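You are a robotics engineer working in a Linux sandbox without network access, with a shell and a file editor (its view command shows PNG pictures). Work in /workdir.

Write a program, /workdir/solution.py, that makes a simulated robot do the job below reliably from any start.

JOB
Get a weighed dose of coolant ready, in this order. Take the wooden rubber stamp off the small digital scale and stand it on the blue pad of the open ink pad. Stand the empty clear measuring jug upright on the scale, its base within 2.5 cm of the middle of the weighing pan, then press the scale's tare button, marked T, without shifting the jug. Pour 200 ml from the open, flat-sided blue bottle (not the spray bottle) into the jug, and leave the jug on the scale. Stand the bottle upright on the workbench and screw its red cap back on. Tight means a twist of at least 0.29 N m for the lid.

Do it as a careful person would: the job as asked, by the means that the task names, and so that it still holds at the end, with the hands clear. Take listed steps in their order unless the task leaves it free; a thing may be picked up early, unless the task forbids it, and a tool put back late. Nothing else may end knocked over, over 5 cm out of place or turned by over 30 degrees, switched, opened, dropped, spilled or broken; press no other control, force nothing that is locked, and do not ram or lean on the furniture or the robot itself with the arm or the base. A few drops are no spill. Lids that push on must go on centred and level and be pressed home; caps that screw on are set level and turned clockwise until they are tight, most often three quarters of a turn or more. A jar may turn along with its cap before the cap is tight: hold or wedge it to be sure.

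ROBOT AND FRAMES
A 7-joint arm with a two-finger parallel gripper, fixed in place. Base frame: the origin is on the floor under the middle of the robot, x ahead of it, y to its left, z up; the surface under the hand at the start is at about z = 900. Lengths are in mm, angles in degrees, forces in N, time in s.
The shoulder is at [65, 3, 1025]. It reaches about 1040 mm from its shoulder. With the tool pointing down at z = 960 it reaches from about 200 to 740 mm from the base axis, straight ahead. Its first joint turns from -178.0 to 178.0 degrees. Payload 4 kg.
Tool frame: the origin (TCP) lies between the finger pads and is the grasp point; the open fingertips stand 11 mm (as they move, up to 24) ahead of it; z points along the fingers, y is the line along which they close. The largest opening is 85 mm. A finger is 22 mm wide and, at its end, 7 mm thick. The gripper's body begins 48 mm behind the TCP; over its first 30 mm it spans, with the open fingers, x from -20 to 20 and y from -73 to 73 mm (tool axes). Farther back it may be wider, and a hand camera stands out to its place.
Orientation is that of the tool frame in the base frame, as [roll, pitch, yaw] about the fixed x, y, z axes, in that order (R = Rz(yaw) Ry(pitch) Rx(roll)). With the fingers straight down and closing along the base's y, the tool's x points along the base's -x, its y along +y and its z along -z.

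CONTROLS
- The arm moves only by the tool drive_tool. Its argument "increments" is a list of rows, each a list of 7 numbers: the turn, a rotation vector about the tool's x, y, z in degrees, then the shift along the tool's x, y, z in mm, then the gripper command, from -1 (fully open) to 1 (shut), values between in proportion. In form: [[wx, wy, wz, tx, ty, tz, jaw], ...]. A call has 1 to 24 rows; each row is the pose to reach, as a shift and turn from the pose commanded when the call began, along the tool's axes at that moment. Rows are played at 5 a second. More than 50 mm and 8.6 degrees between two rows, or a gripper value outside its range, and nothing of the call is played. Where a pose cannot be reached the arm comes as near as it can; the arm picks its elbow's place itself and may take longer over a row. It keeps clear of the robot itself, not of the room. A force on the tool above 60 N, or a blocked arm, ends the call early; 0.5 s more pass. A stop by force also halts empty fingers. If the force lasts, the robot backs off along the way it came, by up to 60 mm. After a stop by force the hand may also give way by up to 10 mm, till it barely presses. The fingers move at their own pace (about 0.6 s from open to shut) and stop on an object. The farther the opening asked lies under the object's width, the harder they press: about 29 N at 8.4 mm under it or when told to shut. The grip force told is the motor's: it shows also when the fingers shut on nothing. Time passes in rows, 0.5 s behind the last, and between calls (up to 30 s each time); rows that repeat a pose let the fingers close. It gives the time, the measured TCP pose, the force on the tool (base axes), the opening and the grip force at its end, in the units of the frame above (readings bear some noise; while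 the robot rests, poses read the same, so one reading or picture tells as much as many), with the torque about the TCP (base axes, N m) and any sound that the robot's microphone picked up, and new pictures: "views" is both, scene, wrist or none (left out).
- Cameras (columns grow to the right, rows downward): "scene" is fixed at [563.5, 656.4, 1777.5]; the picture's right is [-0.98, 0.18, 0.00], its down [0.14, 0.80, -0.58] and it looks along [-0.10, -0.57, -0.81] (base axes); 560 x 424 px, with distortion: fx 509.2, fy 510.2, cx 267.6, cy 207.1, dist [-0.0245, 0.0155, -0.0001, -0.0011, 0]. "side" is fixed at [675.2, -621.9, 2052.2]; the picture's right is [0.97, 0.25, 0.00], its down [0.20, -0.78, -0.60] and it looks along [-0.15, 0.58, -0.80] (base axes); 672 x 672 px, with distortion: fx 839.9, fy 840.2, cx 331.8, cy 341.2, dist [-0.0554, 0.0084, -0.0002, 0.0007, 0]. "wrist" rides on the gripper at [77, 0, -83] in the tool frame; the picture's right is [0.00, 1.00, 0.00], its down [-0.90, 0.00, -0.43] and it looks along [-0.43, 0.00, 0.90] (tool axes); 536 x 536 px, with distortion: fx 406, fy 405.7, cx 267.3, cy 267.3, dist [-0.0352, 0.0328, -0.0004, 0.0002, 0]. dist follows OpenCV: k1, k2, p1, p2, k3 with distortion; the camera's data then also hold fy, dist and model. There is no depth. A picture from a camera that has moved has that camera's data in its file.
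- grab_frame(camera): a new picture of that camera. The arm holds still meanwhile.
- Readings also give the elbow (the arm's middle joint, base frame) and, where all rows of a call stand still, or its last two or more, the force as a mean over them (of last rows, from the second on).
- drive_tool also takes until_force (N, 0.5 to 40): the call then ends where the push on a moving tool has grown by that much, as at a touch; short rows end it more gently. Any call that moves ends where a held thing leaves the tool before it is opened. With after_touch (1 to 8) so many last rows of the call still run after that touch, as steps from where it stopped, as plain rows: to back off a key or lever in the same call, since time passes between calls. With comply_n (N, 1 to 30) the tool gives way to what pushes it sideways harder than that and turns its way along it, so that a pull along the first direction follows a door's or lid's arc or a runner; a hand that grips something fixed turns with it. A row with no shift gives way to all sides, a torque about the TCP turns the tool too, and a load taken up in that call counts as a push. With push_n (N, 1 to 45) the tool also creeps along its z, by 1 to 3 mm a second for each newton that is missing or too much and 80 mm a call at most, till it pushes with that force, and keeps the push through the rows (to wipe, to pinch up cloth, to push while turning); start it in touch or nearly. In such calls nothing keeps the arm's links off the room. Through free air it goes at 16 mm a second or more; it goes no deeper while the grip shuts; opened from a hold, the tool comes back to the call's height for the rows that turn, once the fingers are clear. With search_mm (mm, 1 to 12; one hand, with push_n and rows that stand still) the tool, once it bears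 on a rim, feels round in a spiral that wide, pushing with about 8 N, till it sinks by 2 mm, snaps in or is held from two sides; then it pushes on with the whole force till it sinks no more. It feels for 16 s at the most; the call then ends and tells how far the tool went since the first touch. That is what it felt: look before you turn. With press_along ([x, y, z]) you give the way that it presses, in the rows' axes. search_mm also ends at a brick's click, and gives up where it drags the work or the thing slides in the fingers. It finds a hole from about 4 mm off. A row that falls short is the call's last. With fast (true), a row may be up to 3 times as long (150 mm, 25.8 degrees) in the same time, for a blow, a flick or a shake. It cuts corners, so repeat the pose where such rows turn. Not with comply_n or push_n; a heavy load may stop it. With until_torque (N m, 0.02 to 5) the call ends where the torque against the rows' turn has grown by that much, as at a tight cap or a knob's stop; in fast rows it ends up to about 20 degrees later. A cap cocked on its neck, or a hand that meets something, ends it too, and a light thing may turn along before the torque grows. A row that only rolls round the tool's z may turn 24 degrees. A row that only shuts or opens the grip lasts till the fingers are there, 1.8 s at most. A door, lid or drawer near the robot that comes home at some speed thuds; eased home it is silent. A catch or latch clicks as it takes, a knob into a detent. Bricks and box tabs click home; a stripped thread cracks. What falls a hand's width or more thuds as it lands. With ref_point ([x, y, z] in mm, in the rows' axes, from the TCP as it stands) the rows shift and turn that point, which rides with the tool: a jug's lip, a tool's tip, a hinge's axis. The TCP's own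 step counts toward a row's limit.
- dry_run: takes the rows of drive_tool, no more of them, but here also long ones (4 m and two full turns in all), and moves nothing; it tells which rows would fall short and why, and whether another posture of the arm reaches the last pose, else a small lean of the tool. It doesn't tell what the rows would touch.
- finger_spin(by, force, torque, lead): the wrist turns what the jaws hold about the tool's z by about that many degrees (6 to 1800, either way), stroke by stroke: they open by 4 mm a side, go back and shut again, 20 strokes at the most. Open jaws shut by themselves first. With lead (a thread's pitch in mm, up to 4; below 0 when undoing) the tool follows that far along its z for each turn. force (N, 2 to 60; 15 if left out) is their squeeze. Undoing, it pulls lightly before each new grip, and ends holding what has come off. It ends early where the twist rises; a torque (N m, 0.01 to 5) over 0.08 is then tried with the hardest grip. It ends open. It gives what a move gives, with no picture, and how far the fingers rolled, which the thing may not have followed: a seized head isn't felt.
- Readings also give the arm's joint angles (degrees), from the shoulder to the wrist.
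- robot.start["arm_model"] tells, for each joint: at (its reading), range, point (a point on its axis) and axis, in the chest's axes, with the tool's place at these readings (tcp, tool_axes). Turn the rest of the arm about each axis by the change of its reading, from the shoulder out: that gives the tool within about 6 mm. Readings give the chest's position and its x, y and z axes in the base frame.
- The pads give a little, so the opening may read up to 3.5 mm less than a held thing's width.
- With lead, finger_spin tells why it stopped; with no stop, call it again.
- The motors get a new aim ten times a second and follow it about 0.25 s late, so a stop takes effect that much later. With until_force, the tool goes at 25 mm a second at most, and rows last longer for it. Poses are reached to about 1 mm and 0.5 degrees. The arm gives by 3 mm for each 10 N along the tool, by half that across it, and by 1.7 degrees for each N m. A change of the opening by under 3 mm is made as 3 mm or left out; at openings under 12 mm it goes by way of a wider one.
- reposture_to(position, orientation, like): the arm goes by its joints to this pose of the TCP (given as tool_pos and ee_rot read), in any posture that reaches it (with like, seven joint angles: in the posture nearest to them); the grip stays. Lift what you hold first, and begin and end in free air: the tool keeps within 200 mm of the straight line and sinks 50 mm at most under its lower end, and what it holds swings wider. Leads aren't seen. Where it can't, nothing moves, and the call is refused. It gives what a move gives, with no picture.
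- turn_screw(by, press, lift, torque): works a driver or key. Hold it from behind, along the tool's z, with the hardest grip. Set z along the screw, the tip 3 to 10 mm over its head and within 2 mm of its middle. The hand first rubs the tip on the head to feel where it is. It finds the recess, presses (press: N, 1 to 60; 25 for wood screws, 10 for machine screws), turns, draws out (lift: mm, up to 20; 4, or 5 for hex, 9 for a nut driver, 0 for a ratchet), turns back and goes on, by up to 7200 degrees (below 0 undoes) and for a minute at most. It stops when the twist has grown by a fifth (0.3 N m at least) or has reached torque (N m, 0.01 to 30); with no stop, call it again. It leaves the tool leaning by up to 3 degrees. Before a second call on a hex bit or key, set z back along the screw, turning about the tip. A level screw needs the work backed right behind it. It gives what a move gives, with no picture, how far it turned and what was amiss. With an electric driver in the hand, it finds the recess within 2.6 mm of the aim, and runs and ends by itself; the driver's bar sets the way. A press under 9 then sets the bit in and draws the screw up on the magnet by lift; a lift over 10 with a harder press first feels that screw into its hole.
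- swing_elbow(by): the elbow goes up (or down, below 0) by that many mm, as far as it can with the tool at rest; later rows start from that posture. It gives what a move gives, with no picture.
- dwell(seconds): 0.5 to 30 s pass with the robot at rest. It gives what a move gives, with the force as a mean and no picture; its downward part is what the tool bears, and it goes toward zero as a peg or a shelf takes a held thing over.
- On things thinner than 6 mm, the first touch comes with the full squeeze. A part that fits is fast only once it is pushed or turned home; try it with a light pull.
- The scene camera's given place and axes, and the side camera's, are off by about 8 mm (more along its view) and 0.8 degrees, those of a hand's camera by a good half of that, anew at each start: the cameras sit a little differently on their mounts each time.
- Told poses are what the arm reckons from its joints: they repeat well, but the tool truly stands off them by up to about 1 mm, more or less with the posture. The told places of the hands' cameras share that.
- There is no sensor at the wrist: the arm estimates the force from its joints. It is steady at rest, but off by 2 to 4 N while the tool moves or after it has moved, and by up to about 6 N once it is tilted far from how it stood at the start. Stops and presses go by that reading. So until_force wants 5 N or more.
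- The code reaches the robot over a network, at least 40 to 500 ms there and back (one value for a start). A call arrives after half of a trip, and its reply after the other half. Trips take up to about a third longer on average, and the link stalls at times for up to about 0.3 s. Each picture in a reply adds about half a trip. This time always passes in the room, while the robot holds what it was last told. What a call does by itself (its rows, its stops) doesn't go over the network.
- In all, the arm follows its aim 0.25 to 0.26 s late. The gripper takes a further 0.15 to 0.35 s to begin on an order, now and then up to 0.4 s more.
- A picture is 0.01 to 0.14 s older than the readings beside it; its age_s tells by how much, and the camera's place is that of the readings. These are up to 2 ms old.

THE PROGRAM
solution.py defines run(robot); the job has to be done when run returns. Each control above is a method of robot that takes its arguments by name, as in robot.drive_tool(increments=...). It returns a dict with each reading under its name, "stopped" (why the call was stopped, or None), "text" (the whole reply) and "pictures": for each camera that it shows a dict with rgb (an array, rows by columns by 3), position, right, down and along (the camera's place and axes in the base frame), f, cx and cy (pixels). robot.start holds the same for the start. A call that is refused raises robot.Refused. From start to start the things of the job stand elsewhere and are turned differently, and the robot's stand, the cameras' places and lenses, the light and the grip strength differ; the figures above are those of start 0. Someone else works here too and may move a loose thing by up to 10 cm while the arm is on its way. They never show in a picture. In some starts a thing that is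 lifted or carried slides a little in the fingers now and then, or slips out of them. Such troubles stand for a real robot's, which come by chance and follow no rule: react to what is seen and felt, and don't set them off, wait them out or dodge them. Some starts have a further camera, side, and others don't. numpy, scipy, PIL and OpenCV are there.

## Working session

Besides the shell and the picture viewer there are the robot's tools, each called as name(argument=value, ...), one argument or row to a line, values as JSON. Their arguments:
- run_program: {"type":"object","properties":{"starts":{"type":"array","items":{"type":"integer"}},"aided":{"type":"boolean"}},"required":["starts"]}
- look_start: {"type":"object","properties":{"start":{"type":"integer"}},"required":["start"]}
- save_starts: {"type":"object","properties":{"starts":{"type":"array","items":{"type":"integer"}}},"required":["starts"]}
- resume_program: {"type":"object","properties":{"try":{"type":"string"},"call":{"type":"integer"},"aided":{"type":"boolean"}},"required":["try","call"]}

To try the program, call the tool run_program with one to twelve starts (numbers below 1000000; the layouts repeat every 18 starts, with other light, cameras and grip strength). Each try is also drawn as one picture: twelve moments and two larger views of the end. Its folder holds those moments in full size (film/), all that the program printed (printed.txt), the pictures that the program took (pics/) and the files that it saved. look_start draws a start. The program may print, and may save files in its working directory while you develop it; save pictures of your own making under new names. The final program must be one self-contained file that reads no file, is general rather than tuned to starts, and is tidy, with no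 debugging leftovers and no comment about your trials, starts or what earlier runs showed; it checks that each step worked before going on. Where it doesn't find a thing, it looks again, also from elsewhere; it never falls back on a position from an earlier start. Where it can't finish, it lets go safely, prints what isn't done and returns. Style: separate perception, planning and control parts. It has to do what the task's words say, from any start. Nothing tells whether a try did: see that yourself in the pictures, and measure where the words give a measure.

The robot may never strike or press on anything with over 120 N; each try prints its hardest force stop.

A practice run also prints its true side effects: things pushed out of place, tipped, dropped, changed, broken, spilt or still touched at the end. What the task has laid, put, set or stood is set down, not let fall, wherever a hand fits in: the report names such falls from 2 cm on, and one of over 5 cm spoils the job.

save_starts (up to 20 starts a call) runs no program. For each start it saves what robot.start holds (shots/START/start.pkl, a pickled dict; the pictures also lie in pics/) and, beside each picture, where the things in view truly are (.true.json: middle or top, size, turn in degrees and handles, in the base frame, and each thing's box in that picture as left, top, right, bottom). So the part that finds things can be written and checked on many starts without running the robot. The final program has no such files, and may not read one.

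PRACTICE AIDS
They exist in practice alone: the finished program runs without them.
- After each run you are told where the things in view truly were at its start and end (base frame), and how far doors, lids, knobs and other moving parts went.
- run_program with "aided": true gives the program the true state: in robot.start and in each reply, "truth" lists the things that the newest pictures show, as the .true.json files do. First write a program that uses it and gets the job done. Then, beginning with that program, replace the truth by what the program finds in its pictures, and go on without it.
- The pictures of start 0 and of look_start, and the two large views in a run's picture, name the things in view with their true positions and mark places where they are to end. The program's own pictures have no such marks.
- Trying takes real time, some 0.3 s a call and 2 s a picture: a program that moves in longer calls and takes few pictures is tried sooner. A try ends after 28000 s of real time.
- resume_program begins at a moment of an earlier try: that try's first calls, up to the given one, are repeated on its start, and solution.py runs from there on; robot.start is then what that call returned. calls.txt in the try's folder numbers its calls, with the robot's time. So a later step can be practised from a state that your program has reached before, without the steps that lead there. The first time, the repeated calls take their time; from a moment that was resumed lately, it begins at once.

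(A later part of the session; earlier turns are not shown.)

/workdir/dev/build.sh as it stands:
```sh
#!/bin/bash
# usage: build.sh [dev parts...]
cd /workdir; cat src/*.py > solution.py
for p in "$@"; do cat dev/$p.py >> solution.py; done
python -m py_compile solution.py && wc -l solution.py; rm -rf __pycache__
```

```bash
cd /workdir && cat dev/rec.py dev/watch.py && dev/build.sh rec watch
```

```text
# ---------------------------------------------------------------- dev recorder
import pickle as _pk, sys as _sys, time as _time, traceback as _tb
np.set_printoptions(precision=1, suppress=True, linewidth=200)
class Rec:
    def __init__(s, robot):
        s.r = robot; s.start = robot.start; s.Refused = robot.Refused; s.log = []; s.T = {}; s.last = robot.start; s.f = open('trace.txt', 'w')
        s.note('start', {}, robot.start)
    def note(s, name, kw, rep):
        t = rep.get('truth')
        if t:
            for x in (t['things'] if isinstance(t, dict) else t): s.T[x['name']] = x
        if 'tool_pos' in rep: s.last = rep
        fr = _sys._getframe(); st = []
        while fr: st.append(fr.f_code.co_name); fr = fr.f_back
        st = [x for x in st[2:][::-1] if x[0] not in '<_' and x not in ('run', 'main', 'attempt', 'picture', 'work')]
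        e = dict(name=name, where='/'.join(st), kw=kw, T=dict(s.T), rep={k: v for k, v in s.last.items() if k not in ('pictures', 'truth')}, taken=rep.get('taken'))
        e['pics'] = {c: {**p, 'rgb': cv2.imencode('.png', p['rgb'], [cv2.IMWRITE_PNG_COMPRESSION, 0])[1]} for c, p in (rep.get('pictures') or {}).items()}
        J = globals().get('JOB')
        if J is not None and hasattr(J, 'places'): e['places'] = dict(J.places)
        s.log.append(e)
        r = s.last
        if name == 'grab_frame': line = '      picture ' + kw['camera']
        else:
            extra = [l[:150] for l in rep.get('text', '').split('\n') if l.split(':')[0] not in ('clock', 'tool_pos', 'ee_rot', 'wrist_force', 'moment', 'finger_gap', 'finger_force', 'joint angles', 'elbow', 'chest position', 'chest axes', 'mean force') and not l.startswith('joints allow')]
            line = f"{r['clock']:.1f} {name[:6]} p{r['tool_pos']} F{r['wrist_force']} Mz{r['moment'][2]} gap {r['finger_gap']}/{r['finger_force']} q{[round(x) for x in r['joint angles']]} {extra or ''}"
        if 'like' in kw: line += ' miss %.0f' % np.abs(np.subtract(kw['like'], r['joint angles'])).max()
        print(len(s.log) - 1, e['where'], line, file=s.f, flush=True)
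    def __getattr__(s, name):
        f = getattr(s.r, name)
        def call(**kw):
            try: rep = f(**kw)
            except s.Refused as x:
                print('REFUSED', name, x, np.round(kw.get('like',0)), file=s.f, flush=True); raise
            s.note(name, kw, rep); return rep
        return call
_init = Job.__init__
def _new_init(self, robot):
    global JOB
    JOB = self; _init(self, robot)
Job.__init__ = _new_init
_run = run
def run(robot):
    global REC
    REC = Rec(robot); t = _time.time()
    try: globals().get('dev_run', _run)(REC)
    except Exception: _tb.print_exc(file=_sys.stdout)
    finally:
        _pk.dump(REC.log, open('log.pkl', 'wb')); print('calls', len(REC.log), 'pictures', sum(len(e['pics']) for e in REC.log), 'clock', REC.last['clock'], 'real', round(_time.time() - t), 'cpu', round(_time.process_time()))


# ---------------------------------------------------------------- dev: compare with the truth, log extras
_N=dict(stamp='rubber stamp',jug='measuring jug',bottle='coolant bottle',cap='lid',pad='ink',scale='bench scale pan')
def _true(name):
    t=REC.T.get(_N[name])
    if t is None: return np.full(3,np.nan)
    if 'top' in t: return np.array([*t['top'][:2],900.])
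    p=np.array([*t['centre'][:2],t['foot_top_z'][0]])
    return p-14*turn('z',t.get('yaw',0))[:3,0] if name=='jug' else p
def _say(*a): print('   ',round(REC.last['clock']),*a); print('##',*a,file=REC.f)
def _wrap(cls,name):
    def deco(f):
        old=getattr(cls,name)
        def _w(self,*a,**k): return f(self,lambda:old(self,*a,**k),*a)
        setattr(cls,name,_w)
    return deco
@_wrap(Job,'survey')
def _(self,go):
    go(); _say('survey',{n:round(float(norm(f[:3,3]-_true(n))),1) if n in _N else apply(inv(self.places['scale']),f[:3,3])[:2].round().tolist() for n,f in self.places.items()},'mount',self.eyes.mount[:3,3])
@_wrap(Handler,'confirm')
def _(self,go,*names):
    try: go()
    finally: print('## confirm',{n:round(float(norm(self.places[n][:3,3]-_true(n))),1) for n in {*names,*self.doubtful}},self.doubtful or '',file=REC.f)
@_wrap(Handler,'locate')
def _(self,go,name):
    old=self.places.get(name,np.eye(4))
    try: go()
    finally: new=self.places.get(name,np.eye(4)); _say('locate',name,'moved',round(apart(old,new)[0]),'error',new[:3,3]-_true(name),'tilt',REC.T.get(_N[name],{}).get('tilt'))
@_wrap(Doser,'_tip')
def _(self,go,tilt):
    n=len(REC.log)
    try: go()
    finally: _D.append(f"{self.arm.clock%100:.1f}:{self.tilt:.1f}({REC.T.get('coolant bottle',{}).get('tilt','')})={self.grams}"+'*'*(len(REC.log)-n-1))
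@_wrap(Doser,'pour')
def _(self,go):
    global _D; _D=[]
    try: return go()
    finally: print('##',*_D,file=REC.f); _say('squeeze',self.arm.squeeze,'onset',next((d[5:] for d in _D if d.rstrip('*')[-2:]!='=0'),None),'last',*[d.split('=')[1] for d in _D[-7:]],'fallbacks',sum('*' in d for d in _D),'of',len(_D))

def _rel(job):
    job.arm.picture('wrist'); return (REC.T['lid']['yaw']-REC.T['coolant bottle']['yaw']) if 'lid' in REC.T else 0
_TW=[]
@_wrap(Job,'twist')
def _(self,go,*a):
    r=_rel(self) if not _TW else _TW[0]
    if not _TW: _TW.append(r)
    q=self.arm.joints[6]; ok=go(); _TW.append(f"{(r-_rel(self))%360:.0f}{'+' if ok else '-'}({q-self.arm.joints[6]:.0f})"); return ok
@_wrap(Job,'tighten_cap')
def _(self,go):
    try: go()
    finally: _say('dabs',sum('seat_cap/feel' in e['where'] for e in REC.log),'turns',*_TW[1:])
2024 solution.py
```

```bash
cd /workdir && cat src/20_planning.py
```

```text
# ======================================================================================
# Planning
# ======================================================================================

# The room that each thing takes up: boxes (low corner, high corner, radius of the upright
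# edges) in the thing's frame. The frame of the sheet folder lies under its red grip and also
# carries what is built in with it: the press, the cabinet, the deburring machine and the wall.
SOLIDS = {
    "scale": [((-128, -85, 0), (92, 85, 19), 15)],
    "stamp": [((-31, -16, 0), (31, 16, 20), 2), ((-16, -16, 20), (16, 16, 78), 16)],
    "pad": [((-55, -36, 0), (55, 108, 16), 2)],
    "jug": [((-55, -55, 0), (55, 55, 70), 55), ((-61, -61, 70), (61, 61, 146), 61),
            ((-74, -15, 120), (-50, 15, 146), 10), ((50, -10, 25), (101, 10, 135), 2)],
    "bottle": [((-59, -29, 0), (59, 29, 165), 12), ((-48, -26, 165), (48, 26, 185), 15),
               ((-32, -23, 185), (32, 23, 200), 20), ((-18, -18, 200), (18, 18, 223), 18)],
    "cap": [((-20, -20, 0), (20, 20, 22), 20)],
    "spray": [((-48, -48, 0), (48, 48, 160), 48), ((-72, -72, 160), (72, 72, 245), 72)],
    "folder": [((176, -133, 0), (326, 133, 97), 2), ((140, -106, 60), (178, 106, 85), 2),
               ((-14, -87, 30), (14, 87, 58), 2), ((0, -87, 35), (148, -73, 66), 2),
               ((0, 73, 35), (148, 87, 66), 2),
               ((258, -106, 90), (312, 106, 202), 2), ((280, -68, 165), (396, 68, 195), 22),
               ((13, 260, 0), (273, 415, 45), 2), ((58, 280, 0), (263, 380, 260), 2),
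               ((103, 275, 200), (148, 315, 490), 2), ((493, 50, 0), (654, 460, 330), 2),
               ((-10, -1400, 0), (320, -980, 260), 2), ((654, -1500, 0), (900, 600, 1500), 2)],
}
ROBOT_SOLIDS = [((-900, 148, 700), (-21, 216, 1800), 34),     # the stand's mast, and no way round it
                ((-45, 90, 1520), (20, 275, 1600), 10)]       # the mast's head

HOVER = 110.0           # how far before a grasp the hand stops to look
RETREAT = 80.0
ROOM = 22.0             # clearance sought on the way
OVER_CLUTTER, OVER_THINGS, OVER_ALL = BENCH + 35, BENCH + 250, BENCH + 450      # heights for travel
CAP_GRIP = 29.0         # height of the tool's origin over the foot of the held cap
CAP_BERTH = 110.0       # how far from the cap the bottle must stand for the hand to pass
BODY_GRIP = shift(-14.5, 0, 108) @ hand(0, 82)       # so deep that the palm backs the bottle
BODY_LEAD = np.array([shift(-70, 0, 290) @ hand(0, 58), shift(-40, 0, 215) @ hand(0, 80),
                      shift(-30, 0, 114) @ hand(0, 82)])
SAFE_TILT, FIRST_TILT, LAST_TILT = 25.0, 50.0, 95.0

KNOB_WIDTH, RIM_WIDTH, HANDLE_WIDTH, NECK_WIDTH, BODY_WIDTH, CAP_WIDTH = 31.5, 6.0, 9.0, 34.0, 57.0, 39.5

Plan = namedtuple("Plan", "posture opening width grip lead way")
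Tip = namedtuple("Tip", "posture merit arc last_tilt")
Pour = namedtuple("Pour", "bottle plan route arc last_tilt")


class Kinematics:
    """The seven-joint arm. All methods work on stacks of postures."""

    UPPER, FORE, HAND = 420.76, 314.34, 309.5
    LINKS = np.array([[0, 0, 0], [0, -5.38, 0], [0, -6.4, 210.38], [0, 6.38, 210.38],
                      [0, 6.4, 208.44], [0, 0.2, 105.9], [0, 0.15, 167.5], [0, 0, 142.0]])
    AXES = ((2, 1), (1, 1), (2, -1), (1, 1), (2, -1), (1, 1), (2, -1))      # axis and sense
    LOW = np.array([-175, -126, -175, 2, -175, -117, -175.0])
    HIGH = np.array([175, 126, 175, 145, 175, 117, 175.0])
    ELBOW_SWINGS = np.radians(np.arange(-84, 85, 14.0))

    def __init__(self, chest):
        self.shoulder = np.asarray(chest, float) + [60, 0, 0]

    def forward(self, joints):
        """The tool's frame, a point on each joint's axis, and the axes."""
        angles = np.radians(joints)
        stack = angles.shape[:-1]
        basis = np.tile(np.eye(3), stack + (1, 1))
        point, points, axes = self.shoulder, [], []
        for joint, (axis, sense) in enumerate(self.AXES):
            point = point + basis @ self.LINKS[joint]
            points.append(point)
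            axes.append(sense * basis[..., axis])
            cos, sin = np.cos(angles[..., joint, None]), sense * np.sin(angles[..., joint, None])
            i, j = (axis + 1) % 3, (axis + 2) % 3
            basis[..., i], basis[..., j] = (cos * basis[..., i] + sin * basis[..., j],
                                            cos * basis[..., j] - sin * basis[..., i])
        tool = np.tile(np.eye(4), stack + (1, 1))
        tool[..., :3, :3] = basis * [-1, -1, 1]
        tool[..., :3, 3] = point + basis @ self.LINKS[7]
        return tool, np.stack(points, -2), np.stack(axes, -2)

    def postures(self, tools):
        """For each tool frame a choice of postures that reach it; NaN where it is too far."""
        wrist = (tools[..., :3, 3] - self.HAND * tools[..., :3, 2] - self.shoulder)[..., None, :]
        far, out = norm(wrist, axis=-1, keepdims=True), unit(wrist)
        with np.errstate(invalid="ignore"):
            bend = np.arccos((far ** 2 - self.UPPER ** 2 - self.FORE ** 2) / (2 * self.UPPER * self.FORE))
            rise = np.arccos((far ** 2 + self.UPPER ** 2 - self.FORE ** 2) / (2 * far * self.UPPER))
        above = unit(UP - out * out[..., 2:])
        swings = self.ELBOW_SWINGS[:, None]
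        toward_elbow = above * np.cos(swings) + np.cross(out, above) * np.sin(swings)
        hinge = np.cross(toward_elbow, out)

        def link(angle):
            along = out * np.cos(angle) + toward_elbow * np.sin(angle)
            return np.stack([np.cross(hinge, along), hinge, along], -1)

        def zyz(m, flip):
            return (np.arctan2(flip * m[..., 1, 2], flip * m[..., 0, 2]),
                    flip * np.arccos(np.clip(m[..., 2, 2], -1, 1)),
                    np.arctan2(flip * m[..., 2, 1], -flip * m[..., 2, 0]))

        upper = link(rise)
        rest = np.swapaxes(link(rise - bend), -1, -2) @ (tools[..., None, :3, :3] * [-1, -1, 1])
        found = []
        for shoulder_flip, wrist_flip in itertools.product((1, -1), repeat=2):
            (q1, q2, q3), (q5, q6, q7) = zyz(upper, shoulder_flip), zyz(rest, wrist_flip)
            found.append(np.stack([q1, q2, -q3, bend[..., 0] + 0 * q1, -q5, q6, -q7], -1))
        return np.degrees(np.concatenate(found, -2))

    def slack(self, joints):
        """How far a posture is from the joints' stops and from the arm's full stretch."""
        slack = np.minimum(joints - self.LOW, self.HIGH - joints).min(-1)
        return np.nan_to_num(np.minimum(slack, 0.7 * (joints[..., 3] - 14)), nan=-99.0)

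    def track(self, joints, path):
        """The postures that the drive takes along a path, and whether it keeps to the path."""
        lever, trace = 300.0, []
        keeps = np.ones(len(joints), bool)
        for goal in path:
            before = joints
            for _ in range(2):
                tool, points, axes = self.forward(joints)
                twist = np.cross(tool[:, :3, :3], goal[:3, :3], axisa=1, axisb=0).sum(1) / 2
                error = np.hstack([goal[:3, 3] - tool[:, :3, 3], lever * twist])
                effect = np.concatenate([np.cross(axes, tool[:, None, :3, 3] - points), lever * axes], 2)
                gram = np.swapaxes(effect, 1, 2) @ effect + 60 * np.eye(6)
                joints = joints + np.degrees(effect @ np.linalg.solve(gram, error[..., None]))[..., 0]
            keeps &= (norm(error, axis=1) < 12) & (np.abs(joints - before).max(1) < 18)
            trace.append(joints)
        return np.stack(trace, 1), keeps

    def bearing_to(self, point):
        return bearing(point[:3] - self.shoulder)

    @staticmethod
    def overview(heading, reach=0.0):
        """The hand high above everything, its camera looking down; farther out with more `reach`."""
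        return np.array([heading, 5 + reach, 0, 31 - 0.5 * reach, 0, 112 - 0.6 * reach, 0.0])


def hand_spheres(opening):
    """Spheres (x, y, z, radius) in the tool's frame that enclose the hand."""
    pad, tip = opening / 2 + 2, fingertip_reach(opening)
    paired = [(0, pad, tip - 9, 11), (0, pad + 3, tip - 27, 14), (0, pad + 10, tip - 52, 22),
              (0, pad / 2 + 27, -68, 24), (56, 24, -156, 27)]
    single = [(0, 0, -72, 26), (-36, 0, -104, 26), (82, 0, -102, 23), (55, 0, -115, 20),
              (0, 0, -310, 60)] + [(0, 0, z, 43) for z in range(-125, -280, -36)]
    return np.array(single + [(x, side * y, z, r) for x, y, z, r in paired for side in (1, -1)], float)


def skin(name):
    """Points all over a thing, in its frame."""
    points = []
    for low, high, corner in SOLIDS[name]:
        size, middle = np.subtract(high, low), np.add(high, low) / 2
        count = 16 if corner > 30 else 8 if corner > 5 else 4
        for z in np.linspace(low[2], high[2], 2 + int(size[2] // 60)):
            points.append(slab(size[0], size[1], corner, z, middle[:2], count))
            if size[0] - 2 * corner > 60:
                points.append([[middle[0], low[1], z], [middle[0], high[1], z]])
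    return np.vstack(points)


def laden_spheres(name, grip, width):
    """Spheres in the tool's frame that enclose the hand and the thing in it."""
    return np.vstack([hand_spheres(width), np.pad(apply(inv(grip), skin(name)), ((0, 0), (0, 1)))])


def stays_clear(room, wanted):
    """Whether clearances along a path reach what is wanted, but for tight places at its ends."""
    steps = np.arange(len(room))
    near_ends = np.minimum(room[0] + 2 * steps, room[-1] + 2 * steps[::-1]) - 4
    return bool((room >= np.minimum(wanted, near_ends)).all())


def lead_in(grip):
    """Where the hand stops to look on its way into a grip."""
    return [grip @ shift(z=-HOVER), grip @ shift(z=-45)]


def keeps_off_bench(tool):
    """Whether the fingers stay over the bench, and the rest of the hand over what may lie on it."""
    spheres = hand_spheres(OPEN / 2)
    floors = np.where(spheres[:, 2] > -50, BENCH, OVER_CLUTTER)
    return bool((apply(tool, spheres[:, :3])[:, 2] - spheres[:, 3] > floors).all())


def at_height(frame, z):
    return shift(z=z - frame[2, 3]) @ frame


class PourArc:
    """The frames of the bottle as it tips with its lip over the jug.

    The held bottle hides all of the hand camera's picture but the upper corners. So as it tips
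    it also swings about its lip, to keep the scale's display in the corner given by `side`.
    """

    def __init__(self, scale, jug, camera, side):
        self.rim = apply(jug, (0, 0, JUG_HEIGHT)) - 8 * scale[:3, 0]
        digits = apply(scale, DISPLAY + [0, 5, 0])
        self.tilts = np.arange(FIRST_TILT, LAST_TILT + 1, 5.0)
        angles, swings = np.array([yaw_of(scale) - 110 * side, 15.0 * side]), []
        for tilt in self.tilts:
            corner = np.array([0.53 * side, np.interp(tilt, [50, 70, 95], [-0.18, -0.38, -0.52])])

            def miss(candidate):
                seen = apply(inv(self._frame(tilt, *candidate) @ BODY_GRIP @ camera), digits)
                return seen[:2] / seen[2] - corner

            angles = least_squares(miss, angles).x
            swings.append(angles)
        self.swings = np.array(swings)

    def _frame(self, tilt, heading, roll):
        behind = np.interp(tilt, [25, 45], [70, 8])
        above = np.interp(tilt, [25, 45, 60, 90], [135, 114, 91, 61])
        return (standing(self.rim, heading) @ shift(-behind, 0, above) @ turn("y", tilt)
                @ shift(-NECK_RADIUS, 0, -218) @ turn("z", roll))

    def frame(self, tilt, swung_as_at=None):
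        swung = max(tilt, 1.6 * FIRST_TILT - 0.6 * tilt - 3) if swung_as_at is None else swung_as_at
        return self._frame(tilt, *(np.interp(swung, self.tilts, column) for column in self.swings.T))

    def frames(self, first, last):
        return [self.frame(tilt) for tilt in np.linspace(first, last, 2 + int(abs(last - first) // 6))]


class Planner:
    """Chooses grasps and ways among the things in `places`, which the caller keeps up to date."""

    def __init__(self, kinematics, places):
        self.kinematics = kinematics
        self.places = places
        self.camera = WRIST_CAMERA
        self.chance = np.random.default_rng(0)
        self.leeway = 0             # with more of it, margins shrink and choices vary

    def _whim(self, count):
        return 8 * min(self.leeway, 2) * self.chance.random(count)

    # ---- clearances

    def room(self, centres, radii, ignore=()):
        """The least clearance in each set (last axis but one) of spheres."""
        least = np.full(centres.shape[:-1], 150.0)
        things = [(frame, SOLIDS[name]) for name, frame in self.places.items() if name not in ignore]
        for frame, boxes in things + [(np.eye(4), ROBOT_SOLIDS)]:
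            x, y, z = np.moveaxis(apply(inv(frame), centres), -1, 0)
            for low, high, corner in boxes:
                over = np.maximum(low[2] - z, z - high[2])
                ahead = np.maximum(low[0] - x, x - high[0])
                aside = np.maximum(low[1] - y, y - high[1])
                near = np.maximum(np.maximum(ahead, aside), over) < least
                ahead, aside, over = ahead[near] + corner, aside[near] + corner, over[near]
                level = self._box_distance(ahead, aside) - corner
                least[near] = np.minimum(least[near], self._box_distance(level, over))
        return (least - radii).min(-1)

    @staticmethod
    def _box_distance(a, b):
        return np.hypot(np.maximum(a, 0), np.maximum(b, 0)) + np.minimum(np.maximum(a, b), 0)

    def sweep(self, frames, spheres, ignore=()):
        return self.room(apply(frames, spheres[:, :3]), spheres[:, 3], ignore)

    def arm_room(self, joints, ignore=()):
        """The clearance of the arm's links from the room, and of the hand from the arm."""
        tool, points, _ = self.kinematics.forward(joints)
        shoulder, elbow, wrist = (points[..., i, None, :] for i in (1, 3, 5))
        shares = np.linspace(0, 1, 6)[:, None]
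        upper, fore = shoulder + shares * (elbow - shoulder), elbow + shares * (wrist - elbow)
        links = np.concatenate([upper, fore], -2)
        trunk = np.concatenate([upper, shoulder - 70 * UP, shoulder - 140 * UP], -2)
        spheres = hand_spheres(OPEN / 2)
        gaps = norm(apply(tool, spheres[:, :3])[..., None, :, :] - trunk[..., None, :], axis=-1)
        own = (gaps - spheres[:, 3]).min((-1, -2)) - 55
        return np.minimum.reduce([self.room(links, 52.0, ignore), links[..., 2].min(-1) - 52 - BENCH, own])

    # ---- postures and free travel

    def _traces(self, keys, ignore):
        """All the ways in which the arm gets along the keys, and the merit of each."""
        choice = self.kinematics.postures(keys[0])
        traces, keeps = self.kinematics.track(choice[self.kinematics.slack(choice) > 2], fill_path(keys))
        slack = self.kinematics.slack(traces).min(1)
        good = keeps & (slack > 2)
        if good.any():
            good[good] = self.arm_room(traces[good, ::2], ignore).min(1) > 15
        first = traces[good, 0]
        elbow_height = self.kinematics.forward(first)[1][:, 3, 2]
< truncated lines 291-365 >
...   sight = np.linspace(point, apply(tools[i], WRIST_CAMERA[:3, 3]), 12)[2:]
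            posture = self.posture_for([tools[i]], joints)
            if posture is not None and self.room(sight, 0.0, ignore) > 15:
                return posture
        return None

    # ---- carrying

    def _way_out(self, name, grip, spheres, start):
        """Frames that bring a standing thing to where it can be lifted freely."""
        low, best = shift(z=9) @ start, (-np.inf, [])
        ignore = (name, "scale", "pad") if start[2, 3] > BENCH + 5 else (name,)
        for reach, angle, swing in [(0, 0, 0), *itertools.product((50, 100, 150), range(0, 360, 24), (0, 25, -25))]:
            out = shift(*reach * turn("z", angle)[:3, 0]) @ low @ turn("z", swing)
            slide = self.sweep(fill_path([low, out], 15) @ grip, spheres, ignore)
            rise = self.sweep(fill_path([out, shift(z=70) @ out], 15) @ grip, spheres, ignore).min()
            slack = self.kinematics.slack(self.kinematics.postures(shift(z=50) @ out @ grip)).max()
            if not reach and rise > 15 and slack > 6:
                return []
            squeeze = min(slide.min() - min(slide[0], ROOM), 0) + min(rise - 7, 0)
            merit = (min(rise, ROOM) + 3 * squeeze + 3 * min(slack, 10) + 0.5 * np.minimum(slide[:4], ROOM).mean()
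                     - 0.03 * reach - 0.15 * abs(swing))
            best = max(best, (merit, [low, out] if reach else []), key=lambda pair: pair[0])
        return best[1]

    def _ways(self, name, grip, spheres, start, end):
        """Free ways, short and low ones first, for a held thing from `start` to `end` in the air."""
        across = unit(np.cross(UP, end[:3, 3] - start[:3, 3]))
        choices = itertools.product((55, 110, 180, 260), (0.5, 0.25, 0.75), (0, 70, -70, 150, -150, 240, -240))
        for height, share, offset in sorted(choices, key=lambda c: 1.3 * c[0] + abs(c[2])):
            up = at_height(start, max(BENCH + height, start[2, 3] + 35))
            over = at_height(end, max(BENCH + height, end[2, 3]))
            via = at_height(shift(*offset * across) @ blend(up, over, [share])[0], max(up[2, 3], over[2, 3]))
            straight = not offset and abs(over[2, 3] - up[2, 3]) < 35
            if straight and share != 0.5:
                continue
            way = [up] + [via] * (not straight) + [over] + [end] * bool(over[2, 3] > end[2, 3] + 1)
            rise = self.sweep(fill_path([start, up]) @ grip, spheres, (name,))
            room = self.sweep(fill_path(way) @ grip, spheres, (name,))
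            if rise.min() > min(rise[0], 10) - 3 and room.min() > 5 - self.leeway and stays_clear(room, ROOM):
                yield way

    def transfer(self, name, options, opening, width, joints, above):
        """The best plan for one of the options (cost, grip, goal) to move a thing, or None."""
        if not options:
            return None
        start = self.places[name]
        costs, grips, goals = (np.array(column) for column in zip(*options))
        keys = np.stack([start @ grips @ shift(z=-HOVER), start @ grips, shift(z=above) @ goals @ grips,
                         goals @ grips, goals @ grips @ shift(z=-RETREAT)], 1)
        for i in self._ranked(costs, keys, opening, (name,))[:30]:
            if self.posture_for(keys[i], joints, (name,)) is None:
                continue
            grip, spheres = grips[i], laden_spheres(name, grips[i], width)
            out = self._way_out(name, grip, spheres, start)
            ways = self._ways(name, grip, spheres, [start, *out][-1], shift(z=above) @ goals[i])
            for way in itertools.islice(ways, 6):
                posture = self.posture_for([*keys[i, :2], *((out + way) @ grip), *keys[i, 3:]], joints, (name,))
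                if posture is not None:
                    return Plan(posture, opening, width, grip, lead_in(grip), [*out, *way, goals[i]])
        return None

    # ---- the steps of the job

    def stamp_to_pad(self, joints):
        """Take the stamp by its knob, and stand it lengthwise on the pad."""
        start, options = self.places["stamp"], []
        for flip in (0, 180):
            goal = self.places["pad"] @ standing((0, 0, PAD_HEIGHT), flip)
            for yaw, lean in itertools.product(range(0, 360, 15), (0, 12, 24, 36, 48, 60)):
                grip = shift(z=KNOB_HEIGHT) @ hand(yaw, lean) @ shift(z=-3)
                options.append((0.6 * lean + 0.1 * apart(start, goal)[1] + self._awkward(goal @ grip), grip, goal))
        return self.transfer("stamp", options, 65.0, KNOB_WIDTH, joints, above=70.0)

    def jug_to_scale(self, joints):
        """Pinch the jug's rim clear of handle and spout; stand it with the handle off the keys."""
        start, options = self.places["jug"], []
        turns = {0, 35, -35, round(np.clip(wrap(yaw_of(start) - yaw_of(self.places["scale"])), -50, 50))}
        round_rim = (35, 45, 60, 75, 90, 105, 120, 135, 145)
        for place, facing, lean in itertools.product(round_rim, (90, -90), (0, 12, 24, 35, 47)):
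            for side, handle in itertools.product((1, -1), turns):
                grip = (turn("z", side * place) @ shift(JUG_RADIUS - 2, 0, JUG_HEIGHT - 15) @ turn("y", 4)
                        @ hand(facing, lean) @ shift(z=-6))
                goal = self.places["scale"] @ standing((0, 0, PAN_HEIGHT), handle)
                cost = 0.012 * lean ** 2 + 0.2 * abs(place - 90) + 0.3 * abs(handle) + self._awkward(start @ grip)
                options.append((cost, grip, goal))
        return self.transfer("jug", options, 42.0, RIM_WIDTH, joints, above=45.0)

    def _free_spots(self, name, are_bare, clearance):
        """Bare spots of the bench, those nearest to a thing first."""
        here = self.places[name][:3, 3]
        spots = level_grid((*here[:2], BENCH), 320, 40).reshape(-1, 3)
        room = self.room(spots[:, None] + np.outer([10, 90, 180], UP), 0.0, (name,))
        spots = spots[are_bare(spots, 55) & (room > clearance)]
        return spots[np.argsort(norm(spots - here, axis=1))]

    def restand_jug(self, are_bare, joints):
        """Take the jug from the side by its handle, and stand it where its rim is free."""
        start, options = self.places["jug"], []
        for spot in self._free_spots("jug", are_bare, 100)[:12]:
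            for side, skew, lean, swing in itertools.product((1, -1), (0, 4, 8, 12), (54, 66, 78), (0, 30)):
                grip = shift(HANDLE_REACH + skew / 4, 0, 60) @ hand(side * (90 - skew), lean) @ shift(z=-3 - skew / 2)
                cost = 0.1 * skew ** 2 - 0.3 * lean + 0.1 * norm(spot - self.kinematics.shoulder)
                options.append((cost, grip, standing(spot, yaw_of(start) - side * swing)))
        return self.transfer("jug", options, 27.0, HANDLE_WIDTH, joints, above=35.0)

    def restand_stamp(self, are_bare, joints):
        """Stand the toppled stamp up or, failing that, lay it down with its knob toward the robot."""
        start = self.places["stamp"]
        knob = standing(apply(start, (0, 0, KNOB_HEIGHT)), bearing(-start[:, 2]))
        tools = [(skew, knob @ hand(skew, lean) @ turn("z", flip) @ shift(z=-11))
                 for skew, lean, flip in itertools.product(range(-30, 31, 15), range(-48, 49, 12), (0, 180))]
        fingers = np.vstack(finger_parts(72))
        grips = [(skew, inv(start) @ tool) for skew, tool in tools if keeps_off_bench(tool)
                 and self.room(apply(fill_path([*lead_in(tool), tool], 4), fingers), 0.0).min() > 1]
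        spots = self._free_spots("stamp", are_bare, 80)[:90:5]
        lying = shift(z=KNOB_RADIUS) @ inv(knob) @ start
        for attitude, swings in ((np.eye(4), range(-180, 180, 45)), (lying, range(-90, 91, 45))):
            goals = [(swing, standing(spot, self.kinematics.bearing_to(spot) + swing) @ attitude)
                     for spot in spots for swing in swings]
            options = [(0.3 * (abs(skew) + abs(swing)) + 0.1 * sum(apart(start, goal)), grip, goal)
                       for skew, grip in grips for swing, goal in goals if keeps_off_bench(goal @ grip)]
            plan = self.transfer("stamp", options, 72.0, KNOB_WIDTH, joints, above=45.0)
            if plan is not None:
                return plan
        return None

    def bottle_to(self, goal, joints):
        """Take the bottle by its neck from above, and stand it at the goal."""
        start, options = self.places["bottle"], []
        for end, yaw, lean in itertools.product((goal, goal @ turn("z", 180)), range(0, 360, 15), (0, 12, 24)):
            grip = shift(z=NECK_HEIGHT + 5) @ hand(yaw, lean) @ shift(z=-8)
            options.append((lean + 0.1 * apart(start, end)[1] + self._awkward(start @ grip), grip, end))
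        return self.transfer("bottle", options, 65.0, NECK_WIDTH, joints, above=35.0)

    def lift_cap(self, joints):
        """Take the cap squarely from above, and lift it."""
        start = self.places["cap"]
        grips = np.array([shift(z=CAP_GRIP) @ hand(yaw) for yaw in range(0, 360, 10)])
        keys = np.stack([start @ grips @ shift(z=-share * HOVER) for share in (1, 0.5, 0.25, 0)], 1)
        for i in self._ranked([self._awkward(tool) for tool in keys[:, 0]], keys, 58.0, ("cap",)):
            posture = self.posture_for(keys[i], joints, ("cap",))
            if posture is not None:
                return Plan(posture, 58.0, CAP_WIDTH, grips[i], lead_in(grips[i]), [shift(z=HOVER) @ start])
        return None

    def bottle_crowds_cap(self, joints):
        return apart(self.places["bottle"], self.places["cap"])[0] < CAP_BERTH and self.lift_cap(joints) is None

    def capping_posture(self, name="bottle"):
        """The hand upright over the neck or the cap on it, wound back for a long turn, or None."""
        point = np.append(self.places[name][:2, 3], BENCH + CAP_SEAT + CAP_GRIP + 42)
        heading = self.kinematics.bearing_to(point)
        choice = self.kinematics.postures(shift(*point) @ hand(heading + 165))
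        choice = choice[self.kinematics.slack(choice) > 1]
        return choice[norm(choice - self.kinematics.overview(heading), axis=1).argmin()] if len(choice) else None

    def _awkward(self, tool):
        """A small cost for a hand that is turned with its camera toward the robot."""
        return 0.05 * abs(wrap(yaw_of(tool) - self.kinematics.bearing_to(tool[:3, 3])))

    def press(self, joints):
        """A posture, and the frame on the scale in which the shut fingers touch the tare button."""
        away = bearing(BUTTON)
        options = list(itertools.product(range(0, 360, 20), (0, 45, -45, 80, -80), (2, 7, 12, 18)))
        touches = np.array([shift(*BUTTON) @ turn("z", away + way) @ turn("y", lean) @ hand(yaw) @ shift(z=-24)
                            for yaw, way, lean in options])
        tools = self.places["scale"] @ touches
        stops = np.array([shift(z=-JUG_HEIGHT - ROOM), shift(z=-70), np.eye(4)])
        keys = tools[:, None] @ stops
        costs = [option[2] + 2 * self._awkward(tool) for option, tool in zip(options, tools)]
        for i in self._ranked(costs, keys, 0.0, ("scale",), 12.0):
            posture = self.posture_for(keys[i], joints)
            if posture is not None:
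                return Plan(posture, 0.0, 0.0, touches[i], touches[i] @ stops[:2], [])
        return None

    def _suits_capping(self, spots):
        """Whether an upright hand can work above these spots, with room for a bottle to turn."""
        tools = np.array([shift(*spot) @ shift(z=CAP_SEAT + 70) @ hand(self.kinematics.bearing_to(spot))
                          for spot in spots])
        column = spots[:, None] + np.outer([10, 70, 140], UP)
        return ((self.kinematics.slack(self.kinematics.postures(tools)).max(-1) > 6)
                & (self.room(column, 0.0, ("bottle",)) > 72 - 3 * self.leeway)
                & (norm(spots - self.places["cap"][:3, 3], axis=1) > CAP_BERTH - 6 * self.leeway))

    def _tips(self):
        """The ways in which the arm can tip the bottle over the jug."""
        for side in (1, -1):
            arc = PourArc(self.places["scale"], self.places["jug"], self.camera, side)
            for last in np.arange(LAST_TILT, 79, -3):
                tools = arc.frames(SAFE_TILT, last) @ BODY_GRIP
                traces, merits = self._traces(tools, ("bottle",))
                if len(traces) and self.sweep(tools, hand_spheres(BODY_WIDTH), ("bottle",)).min() > 10:
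                    yield from (Tip(trace[0], merit + last, arc, last) for trace, merit in zip(traces, merits))
                    break

    def pours_from(self, bottles, costs, joints):
        """Pours, best first, for those frames of the bottle at which the hand can take its body."""
        keys = np.array(bottles)[:, None] @ np.array([*BODY_LEAD, BODY_GRIP])
        tips = list(self._tips())
        spheres = laden_spheres("bottle", BODY_GRIP, BODY_WIDTH)
        for i in self._ranked(costs, keys, OPEN, ("bottle",), 15.0)[:200]:
            lifted = shift(z=110) @ bottles[i]
            taking = zip(*self._traces([*keys[i], lifted @ BODY_GRIP], ("bottle",)))
            pairs = [(0.04 * norm(trace[0] - joints) + 0.15 * norm(trace[-1] - tip.posture) - merit - tip.merit,
                      trace, tip) for trace, merit in taking for tip in tips]
            for _, trace, tip in sorted(pairs, key=lambda pair: pair[0])[:1]:
                route = self.route(trace[-1], tip.posture, spheres, ("bottle",), BODY_GRIP[2, :3])
                if route and self.route(joints, trace[0], hand_spheres(OPEN), ("bottle",)):
                    plan = Plan(trace[0], OPEN, BODY_WIDTH, BODY_GRIP, BODY_LEAD, [lifted])
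                    yield Pour(bottles[i], plan, route, tip.arc, tip.last_tilt)

    def pour(self, joints):
        """A pour that takes the bottle where it stands, or None."""
        bottle = self.places["bottle"]
        if not self._suits_capping(bottle[None, :3, 3])[0]:
            return None
        return next(self.pours_from([bottle, bottle @ turn("z", 180)], [0, 0], joints), None)

    def restand_bottle(self, are_bare, joints):
        """A plan that stands the bottle where it can be poured from and capped, or None."""
        here = self.places["bottle"]
        steps = np.arange(-400, 401, 25.0)
        spots = here[:3, 3] + [(x, y, 0) for x in steps for y in steps]
        spots = spots[are_bare(spots, 62)]
        for wobble in ring(8, 0, count=4):
            spots = spots[self._suits_capping(spots + wobble)] if len(spots) else spots
        spots = spots[np.argsort(norm(spots - here[:3, 3], axis=1))[:40 + 30 * self.leeway]]
        goals = [standing(spot, yaw) for spot in spots for yaw in range(0, 360, 15)]
        costs = [0.04 * apart(here, goal)[0] for goal in goals]
        for pour in self.pours_from(goals, costs, joints) if goals else ():
            plan = self.bottle_to(pour.bottle, joints)
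            if plan is not None:
                return plan
        return None
```

run_program(
  starts=[2011,62,63,64,65,66],
  aided=true,
)

```text
start 2011: the program ran to its end; ended at 381 s after 230 calls; force stops 0; side effects: none; picture: runs/030_start2011/film.png
truly, at the start (base frame, mm): rubber stamp middle [364.0, 130.0, 957.0], turned 0.0 degrees; ink top [553.0, 191.0, 914.0], turned -136.0 degrees; measuring jug middle [791.0, 291.0, 972.0], turned 0.0 degrees; bench scale pan top [364.0, 130.0, 918.0], turned -90.0 degrees; bench scale tare button middle [260.0, 75.0, 919.0], slid to -0.0 (shut 0.0, open 2.0); coolant bottle middle [467.0, 454.0, 1011.0], turned -2.0 degrees; workbench top top [546.0, 180.0, 900.0], turned -90.0 degrees; bench scale middle [346.0, 130.0, 909.0], turned -90.0 degrees; thick steel plate middle [326.0, -160.0, 901.0], turned 91.0 degrees; sanding block middle [526.0, -180.0, 915.0], turned 80.0 degrees; ink pad middle [578.0, 165.0, 908.0], turned -136.0 degrees; sponge middle [646.0, -20.0, 916.0]
truly, at the end (base frame, mm): rubber stamp middle [555.0, 191.0, 953.0], turned 45.0 degrees; ink top [553.0, 191.0, 914.0], turned -136.0 degrees; measuring jug middle [383.0, 128.0, 990.0], turned -2.0 degrees; bench scale pan top [364.0, 130.0, 918.0], turned -90.0 degrees; bench scale tare button middle [260.0, 75.0, 919.0], slid to -0.0 (shut 0.0, open 2.0); coolant bottle middle [414.0, 377.0, 1011.0], turned -24.0 degrees; workbench top top [546.0, 180.0, 900.0], turned -90.0 degrees
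truly, parts that move: bench scale tare button slides from 0 (shut) to 2 (open) mm: -0 at the start, -0 to 1.6 on the way, -0 at the end; degreaser bottle trigger turns from 0 (shut) to 20 (open) degrees: -0 at the start, -0 to -0 on the way, -0 at the end; folder bending handle turns from 0 (shut) to 100 (open) degrees: -0 at the start, -0 to -0 on the way, -0 at the end; folder clamp turns from 0 (shut) to 80 (open) degrees: 80 at the start, 80 to 80 on the way, 80 at the end; middle workbench drawer slides from 0 (shut) to 445 (open) mm: 0 at the start, 0 to 0 on the way, 0 at the end
    58 survey {'scale': 2.2, 'pad': 1.1, 'stamp': 2.0, 'bottle': 1.5, 'cap': 1.9, 'jug': 2.6, 'folder': [-133.0, 492.0], 'spray': [402.0, -156.0]} mount [ 2.   3.4 14.8]
    241 squeeze 40.4 onset 72.5(72)=12 last 196 197 201 205 199 199 199 fallbacks 0 of 41
The scale shows 199 g.
    362 dabs 1 turns 257-(257) 263+(5) 264+(4) 265+(4)
calls 231 pictures 94 clock 380.7 real 1784 cpu 41

start 62: the program ran to its end; ended at 454 s after 252 calls; force stops 0; side effects: none; picture: runs/030_start62/film.png
truly, at the start (base frame, mm): rubber stamp middle [660.0, -75.0, 957.0], turned 45.0 degrees; ink top [845.0, 191.0, 914.0], turned 178.0 degrees; measuring jug middle [716.0, 324.0, 972.0], turned 45.0 degrees; bench scale pan top [660.0, -75.0, 918.0], turned -45.0 degrees; bench scale tare button middle [626.0, -188.0, 919.0], slid to -0.0 (shut 0.0, open 2.0); coolant bottle middle [505.0, 130.0, 1011.0], turned -84.0 degrees; workbench top top [754.0, 89.0, 900.0], turned -45.0 degrees; folder clamp middle [436.0, 393.0, 1064.0], turned to 80.0 degrees (shut 0.0, open 80.0); folder bending handle middle [288.0, 245.0, 962.0], turned to -0.0 degrees (shut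 0.0, open 100.0); press lever middle [96.0, 471.0, 1243.0], turned to -0.0 degrees (shut 0.0, open 80.0); lid middle [361.0, 106.0, 911.0], turned 45.0 degrees; press ram middle [40.0, 478.0, 1127.0], slid to 0.0 (shut 0.0, open 69.0)
truly, at the end (base frame, mm): rubber stamp middle [849.0, 192.0, 953.0], turned -3.0 degrees; ink top [845.0, 191.0, 914.0], turned 178.0 degrees; measuring jug middle [670.0, -65.0, 990.0], turned 46.0 degrees; bench scale pan top [660.0, -75.0, 918.0], turned -45.0 degrees; bench scale tare button middle [626.0, -188.0, 919.0], slid to -0.0 (shut 0.0, open 2.0); coolant bottle middle [499.0, 140.0, 1011.0], turned -150.0 degrees; workbench top top [754.0, 89.0, 900.0], turned -45.0 degrees
truly, parts that move: bench scale tare button slides from 0 (shut) to 2 (open) mm: -0 at the start, -0 to 1.6 on the way, -0 at the end; folder clamp turns from 0 (shut) to 80 (open) degrees: 80 at the start, 80 to 80 on the way, 80 at the end; folder bending handle turns from 0 (shut) to 100 (open) degrees: -0 at the start, -0 to -0 on the way, -0 at the end; press lever turns from 0 (shut) to 80 (open) degrees: -0 at the start, -0 to -0 on the way, -0 at the end; press ram slides from 0 (shut) to 69 (open) mm: 0 at the start, 0 to 0 on the way, 0 at the end; degreaser bottle trigger turns from 0 (shut) to 20 (open) degrees: -0 at the start, -0 to -0 on the way, -0 at the end; top right parts cabinet drawer slides from 0 (shut) to 125 (open) mm: 0 at the start, 0 to 0 on the way, 0 at the end; middle right parts cabinet drawer slides from 0 (shut) to 125 (open) mm: 0 at the start, 0 to 0 on the way, 0 at the end
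    86 locate cap moved 975 error [-1.5  0.6  0. ] tilt 0
    86 survey {'scale': 0.4, 'pad': 1.5, 'stamp': 0.6, 'bottle': 0.7, 'jug': 2.4, 'folder': [-135.0, 492.0], 'cap': 1.6} mount [ 1.9 -0.8 -6.7]
    271 squeeze 29.8 onset 72.5(71)=4 last 195 199 203 206 200 200 200 fallbacks 0 of 41
The scale shows 200 g.
Setback: the arm took another posture than planned.
    312 locate bottle moved 1 error [-1.7 -0.8  0. ] tilt 0
    434 dabs 1 turns 256-(260) 264-(47) 264+(7) 264+(2) 264+(2)
calls 250 pictures 102 clock 453.4 real 1956 cpu 37

start 63: the program ran to its end; ended at 415 s after 234 calls; force stops 0; side effects: none; picture: runs/030_start63/film.png
truly, at the start (base frame, mm): rubber stamp middle [378.0, 208.0, 957.0], turned 45.0 degrees; ink top [470.0, 430.0, 914.0], turned 20.0 degrees; measuring jug middle [310.0, 727.0, 972.0], turned 45.0 degrees; bench scale pan top [378.0, 208.0, 918.0], turned -45.0 degrees; bench scale tare button middle [343.0, 95.0, 919.0], slid to -0.0 (shut 0.0, open 2.0); coolant bottle middle [240.0, 286.0, 1011.0], turned 56.0 degrees; workbench top top [471.0, 372.0, 900.0], turned -45.0 degrees; bench scale middle [365.0, 195.0, 909.0], turned -45.0 degrees; lid middle [78.0, 389.0, 911.0], turned 45.0 degrees; ink pad middle [458.0, 464.0, 908.0], turned 20.0 degrees
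truly, at the end (base frame, mm): rubber stamp middle [470.0, 432.0, 953.0], turned 20.0 degrees; ink top [470.0, 430.0, 914.0], turned 20.0 degrees; measuring jug middle [389.0, 217.0, 990.0], turned 47.0 degrees; bench scale pan top [378.0, 208.0, 918.0], turned -45.0 degrees; bench scale tare button middle [343.0, 95.0, 919.0], slid to -0.0 (shut 0.0, open 2.0); coolant bottle middle [283.0, 363.0, 1011.0], turned -54.0 degrees; workbench top top [471.0, 372.0, 900.0], turned -45.0 degrees
truly, parts that move: bench scale tare button slides from 0 (shut) to 2 (open) mm: -0 at the start, -0 to 1.3 on the way, -0 at the end; folder bending handle turns from 0 (shut) to 100 (open) degrees: -0 at the start, -0 to -0 on the way, -0 at the end; folder clamp turns from 0 (shut) to 80 (open) degrees: 80 at the start, 80 to 80 on the way, 80 at the end; top right parts cabinet drawer slides from 0 (shut) to 125 (open) mm: 0 at the start, 0 to 0 on the way, 0 at the end; middle right parts cabinet drawer slides from 0 (shut) to 125 (open) mm: 0 at the start, 0 to 0 on the way, 0 at the end; bottom right parts cabinet drawer slides from 0 (shut) to 125 (open) mm: 0 at the start, 0 to 0 on the way, 0 at the end
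    59 survey {'scale': 1.7, 'pad': 2.1, 'stamp': 1.3, 'bottle': 0.8, 'cap': 1.5, 'jug': 2.9, 'folder': [-134.0, 491.0], 'spray': [402.0, -156.0]} mount [ 2.4 -0.5 -9.3]
    252 squeeze 39.8 onset 72.5(72)=12 last 201 196 199 204 204 204 204 fallbacks 0 of 43
The scale shows 204 g.
    397 dabs 1 turns 257-(263) 258-(47) 261+(4) 263+(5) 262+(9)
calls 233 pictures 98 clock 415.1 real 1958 cpu 37

start 64: the program ran to its end; ended at 399 s after 245 calls; force stops 0; side effects: none; picture: runs/030_start64/film.png
truly, at the start (base frame, mm): rubber stamp middle [378.0, 279.0, 957.0], turned 45.0 degrees; ink top [492.0, 613.0, 914.0], turned 175.0 degrees; measuring jug middle [307.0, 790.0, 972.0], turned 45.0 degrees; bench scale pan top [378.0, 279.0, 918.0], turned -45.0 degrees; bench scale tare button middle [343.0, 166.0, 919.0], slid to -0.0 (shut 0.0, open 2.0); coolant bottle middle [177.0, 496.0, 1011.0], turned 143.0 degrees; workbench top top [471.0, 443.0, 900.0], turned -45.0 degrees; bench scale middle [365.0, 266.0, 909.0], turned -45.0 degrees; lid middle [78.0, 460.0, 911.0], turned 45.0 degrees
truly, at the end (base frame, mm): rubber stamp middle [495.0, 615.0, 953.0], turned -6.0 degrees; ink top [492.0, 613.0, 914.0], turned 175.0 degrees; measuring jug middle [389.0, 289.0, 990.0], turned 43.0 degrees; bench scale pan top [378.0, 279.0, 918.0], turned -45.0 degrees; bench scale tare button middle [343.0, 166.0, 919.0], slid to -0.0 (shut 0.0, open 2.0); coolant bottle middle [253.0, 448.0, 1011.0], turned 146.0 degrees; workbench top top [471.0, 443.0, 900.0], turned -45.0 degrees
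truly, parts that move: bench scale tare button slides from 0 (shut) to 2 (open) mm: -0 at the start, -0 to 1.6 on the way, -0 at the end; folder bending handle turns from 0 (shut) to 100 (open) degrees: -0 at the start, -0 to -0 on the way, -0 at the end; folder clamp turns from 0 (shut) to 80 (open) degrees: 80 at the start, 80 to 80 on the way, 80 at the end; degreaser bottle trigger turns from 0 (shut) to 20 (open) degrees: -0 at the start, -0 to -0 on the way, -0 at the end; top right parts cabinet drawer slides from 0 (shut) to 125 (open) mm: 0 at the start, 0 to 0 on the way, 0 at the end; middle right parts cabinet drawer slides from 0 (shut) to 125 (open) mm: 0 at the start, 0 to 0 on the way, 0 at the end; bottom right parts cabinet drawer slides from 0 (shut) to 125 (open) mm: 0 at the start, 0 to 0 on the way, 0 at the end; press lever turns from 0 (shut) to 80 (open) degrees: -0 at the start, -0 to -0 on the way, -0 at the end
    52 survey {'scale': 1.4, 'pad': 1.5, 'stamp': 0.9, 'bottle': 1.5, 'cap': 1.2, 'jug': 1.9, 'folder': [-134.0, 491.0], 'spray': [403.0, -155.0]} mount [-1.3  0.8 13.3]
    240 squeeze 40.1 onset 71.0(72)=8 last 199 200* 205 203 203 203 203 fallbacks 2 of 45
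The scale shows 203 g.
    383 dabs 4 turns 249-(260) 263-(47) 264+(3) 264+(2) 264+(3)
calls 245 pictures 102 clock 399.1 real 1958 cpu 43

start 65: the program ran to its end; ended at 496 s after 244 calls; force stops 0; side effects: none; picture: runs/030_start65/film.png
truly, at the start (base frame, mm): rubber stamp middle [660.0, -4.0, 957.0], turned 45.0 degrees; ink top [801.0, 204.0, 914.0], turned -105.0 degrees; measuring jug middle [611.0, 296.0, 972.0], turned 45.0 degrees; bench scale pan top [660.0, -4.0, 918.0], turned -45.0 degrees; bench scale tare button middle [626.0, -117.0, 919.0], slid to -0.0 (shut 0.0, open 2.0); coolant bottle middle [511.0, 111.0, 1011.0], turned -10.0 degrees; workbench top top [754.0, 160.0, 900.0], turned -45.0 degrees; folder bending handle middle [288.0, 316.0, 962.0], turned to -0.0 degrees (shut 0.0, open 100.0); folder clamp middle [436.0, 464.0, 1064.0], turned to 80.0 degrees (shut 0.0, open 80.0); press lever middle [96.0, 542.0, 1243.0], turned to -0.0 degrees (shut 0.0, open 80.0); lid middle [361.0, 177.0, 911.0], turned 45.0 degrees; press ram middle [40.0, 549.0, 1127.0], slid to 0.0 (shut 0.0, open 69.0); marking die middle [40.0, 549.0, 1020.0], slid to -0.0 (shut 0.0, open 12.0)
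truly, at the end (base frame, mm): rubber stamp middle [805.0, 204.0, 953.0], turned 76.0 degrees; ink top [801.0, 204.0, 914.0], turned -105.0 degrees; measuring jug middle [669.0, 4.0, 990.0], turned 44.0 degrees; bench scale pan top [660.0, -4.0, 918.0], turned -45.0 degrees; bench scale tare button middle [626.0, -117.0, 919.0], slid to -0.0 (shut 0.0, open 2.0); coolant bottle middle [511.0, 111.0, 1011.0], turned 40.0 degrees; workbench top top [754.0, 160.0, 900.0], turned -45.0 degrees
truly, parts that move: bench scale tare button slides from 0 (shut) to 2 (open) mm: -0 at the start, -0 to 1.5 on the way, -0 at the end; folder bending handle turns from 0 (shut) to 100 (open) degrees: -0 at the start, -0 to -0 on the way, -0 at the end; folder clamp turns from 0 (shut) to 80 (open) degrees: 80 at the start, 80 to 80 on the way, 80 at the end; press lever turns from 0 (shut) to 80 (open) degrees: -0 at the start, -0 to -0 on the way, -0 at the end; press ram slides from 0 (shut) to 69 (open) mm: 0 at the start, 0 to 0 on the way, 0 at the end; marking die slides from 0 (shut) to 12 (open) mm: -0 at the start, -0 to -0 on the way, -0 at the end
    52 survey {'scale': 2.0, 'pad': 2.4, 'stamp': 2.0, 'bottle': 2.2, 'cap': 2.2, 'jug': 2.6, 'folder': [-135.0, 491.0]} mount [-4.4 -1.5  4.5]
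    275 squeeze 44.5 onset 72.5(72)=11 last 200 201 203 199 199 199 199 fallbacks 0 of 39
The scale shows 199 g.
    473 dabs 9 turns 256-(260) 260-(47) 261+(3) 262+(2) 262+(4)
calls 245 pictures 94 clock 495.4 real 2250 cpu 38

start 66: the program ran to its end; ended at 416 s after 230 calls; force stops 0; side effects: none; picture: runs/030_start66/film.png
truly, at the start (base frame, mm): rubber stamp middle [519.0, 66.0, 957.0], turned 45.0 degrees; ink top [742.0, 284.0, 914.0], turned -36.0 degrees; measuring jug middle [469.0, 575.0, 972.0], turned 45.0 degrees; bench scale pan top [519.0, 66.0, 918.0], turned -45.0 degrees; bench scale tare button middle [484.0, -46.0, 919.0], slid to -0.0 (shut 0.0, open 2.0); coolant bottle middle [363.0, 241.0, 1011.0], turned -116.0 degrees; workbench top top [612.0, 230.0, 900.0], turned -45.0 degrees; bench scale middle [506.0, 54.0, 909.0], turned -45.0 degrees
truly, at the end (base frame, mm): rubber stamp middle [742.0, 285.0, 953.0], turned -35.0 degrees; ink top [742.0, 284.0, 914.0], turned -36.0 degrees; measuring jug middle [529.0, 78.0, 990.0], turned 43.0 degrees; bench scale pan top [519.0, 66.0, 918.0], turned -45.0 degrees; bench scale tare button middle [484.0, -46.0, 919.0], slid to -0.0 (shut 0.0, open 2.0); coolant bottle middle [386.0, 244.0, 1011.0], turned -106.0 degrees; workbench top top [612.0, 230.0, 900.0], turned -45.0 degrees
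truly, parts that move: bench scale tare button slides from 0 (shut) to 2 (open) mm: -0 at the start, -0 to 1.8 on the way, -0 at the end; folder clamp turns from 0 (shut) to 80 (open) degrees: 80 at the start, 80 to 80 on the way, 80 at the end; press lever turns from 0 (shut) to 80 (open) degrees: -0 at the start, -0 to -0 on the way, -0 at the end; folder bending handle turns from 0 (shut) to 100 (open) degrees: -0 at the start, -0 to -0 on the way, -0 at the end; degreaser bottle trigger turns from 0 (shut) to 20 (open) degrees: -0 at the start, -0 to -0 on the way, -0 at the end; top right parts cabinet drawer slides from 0 (shut) to 125 (open) mm: 0 at the start, 0 to 0 on the way, 0 at the end; middle right parts cabinet drawer slides from 0 (shut) to 125 (open) mm: 0 at the start, 0 to 0 on the way, 0 at the end; bottom right parts cabinet drawer slides from 0 (shut) to 125 (open) mm: 0 at the start, 0 to 0 on the way, 0 at the end
    54 survey {'scale': 1.1, 'pad': 1.8, 'stamp': 2.1, 'bottle': 2.0, 'cap': 4.0, 'jug': 0.8, 'folder': [-134.0, 493.0]} mount [-2.   1.2  6.7]
    257 squeeze 27.1 onset 72.5(72)=21 last 199 200 204 202 200 200 200 fallbacks 0 of 41
The scale shows 200 g.
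    394 dabs 1 turns 255-(265) 260+(3) 265+(6) 265+(1)
calls 228 pictures 94 clock 416.0 real 1986 cpu 40
```

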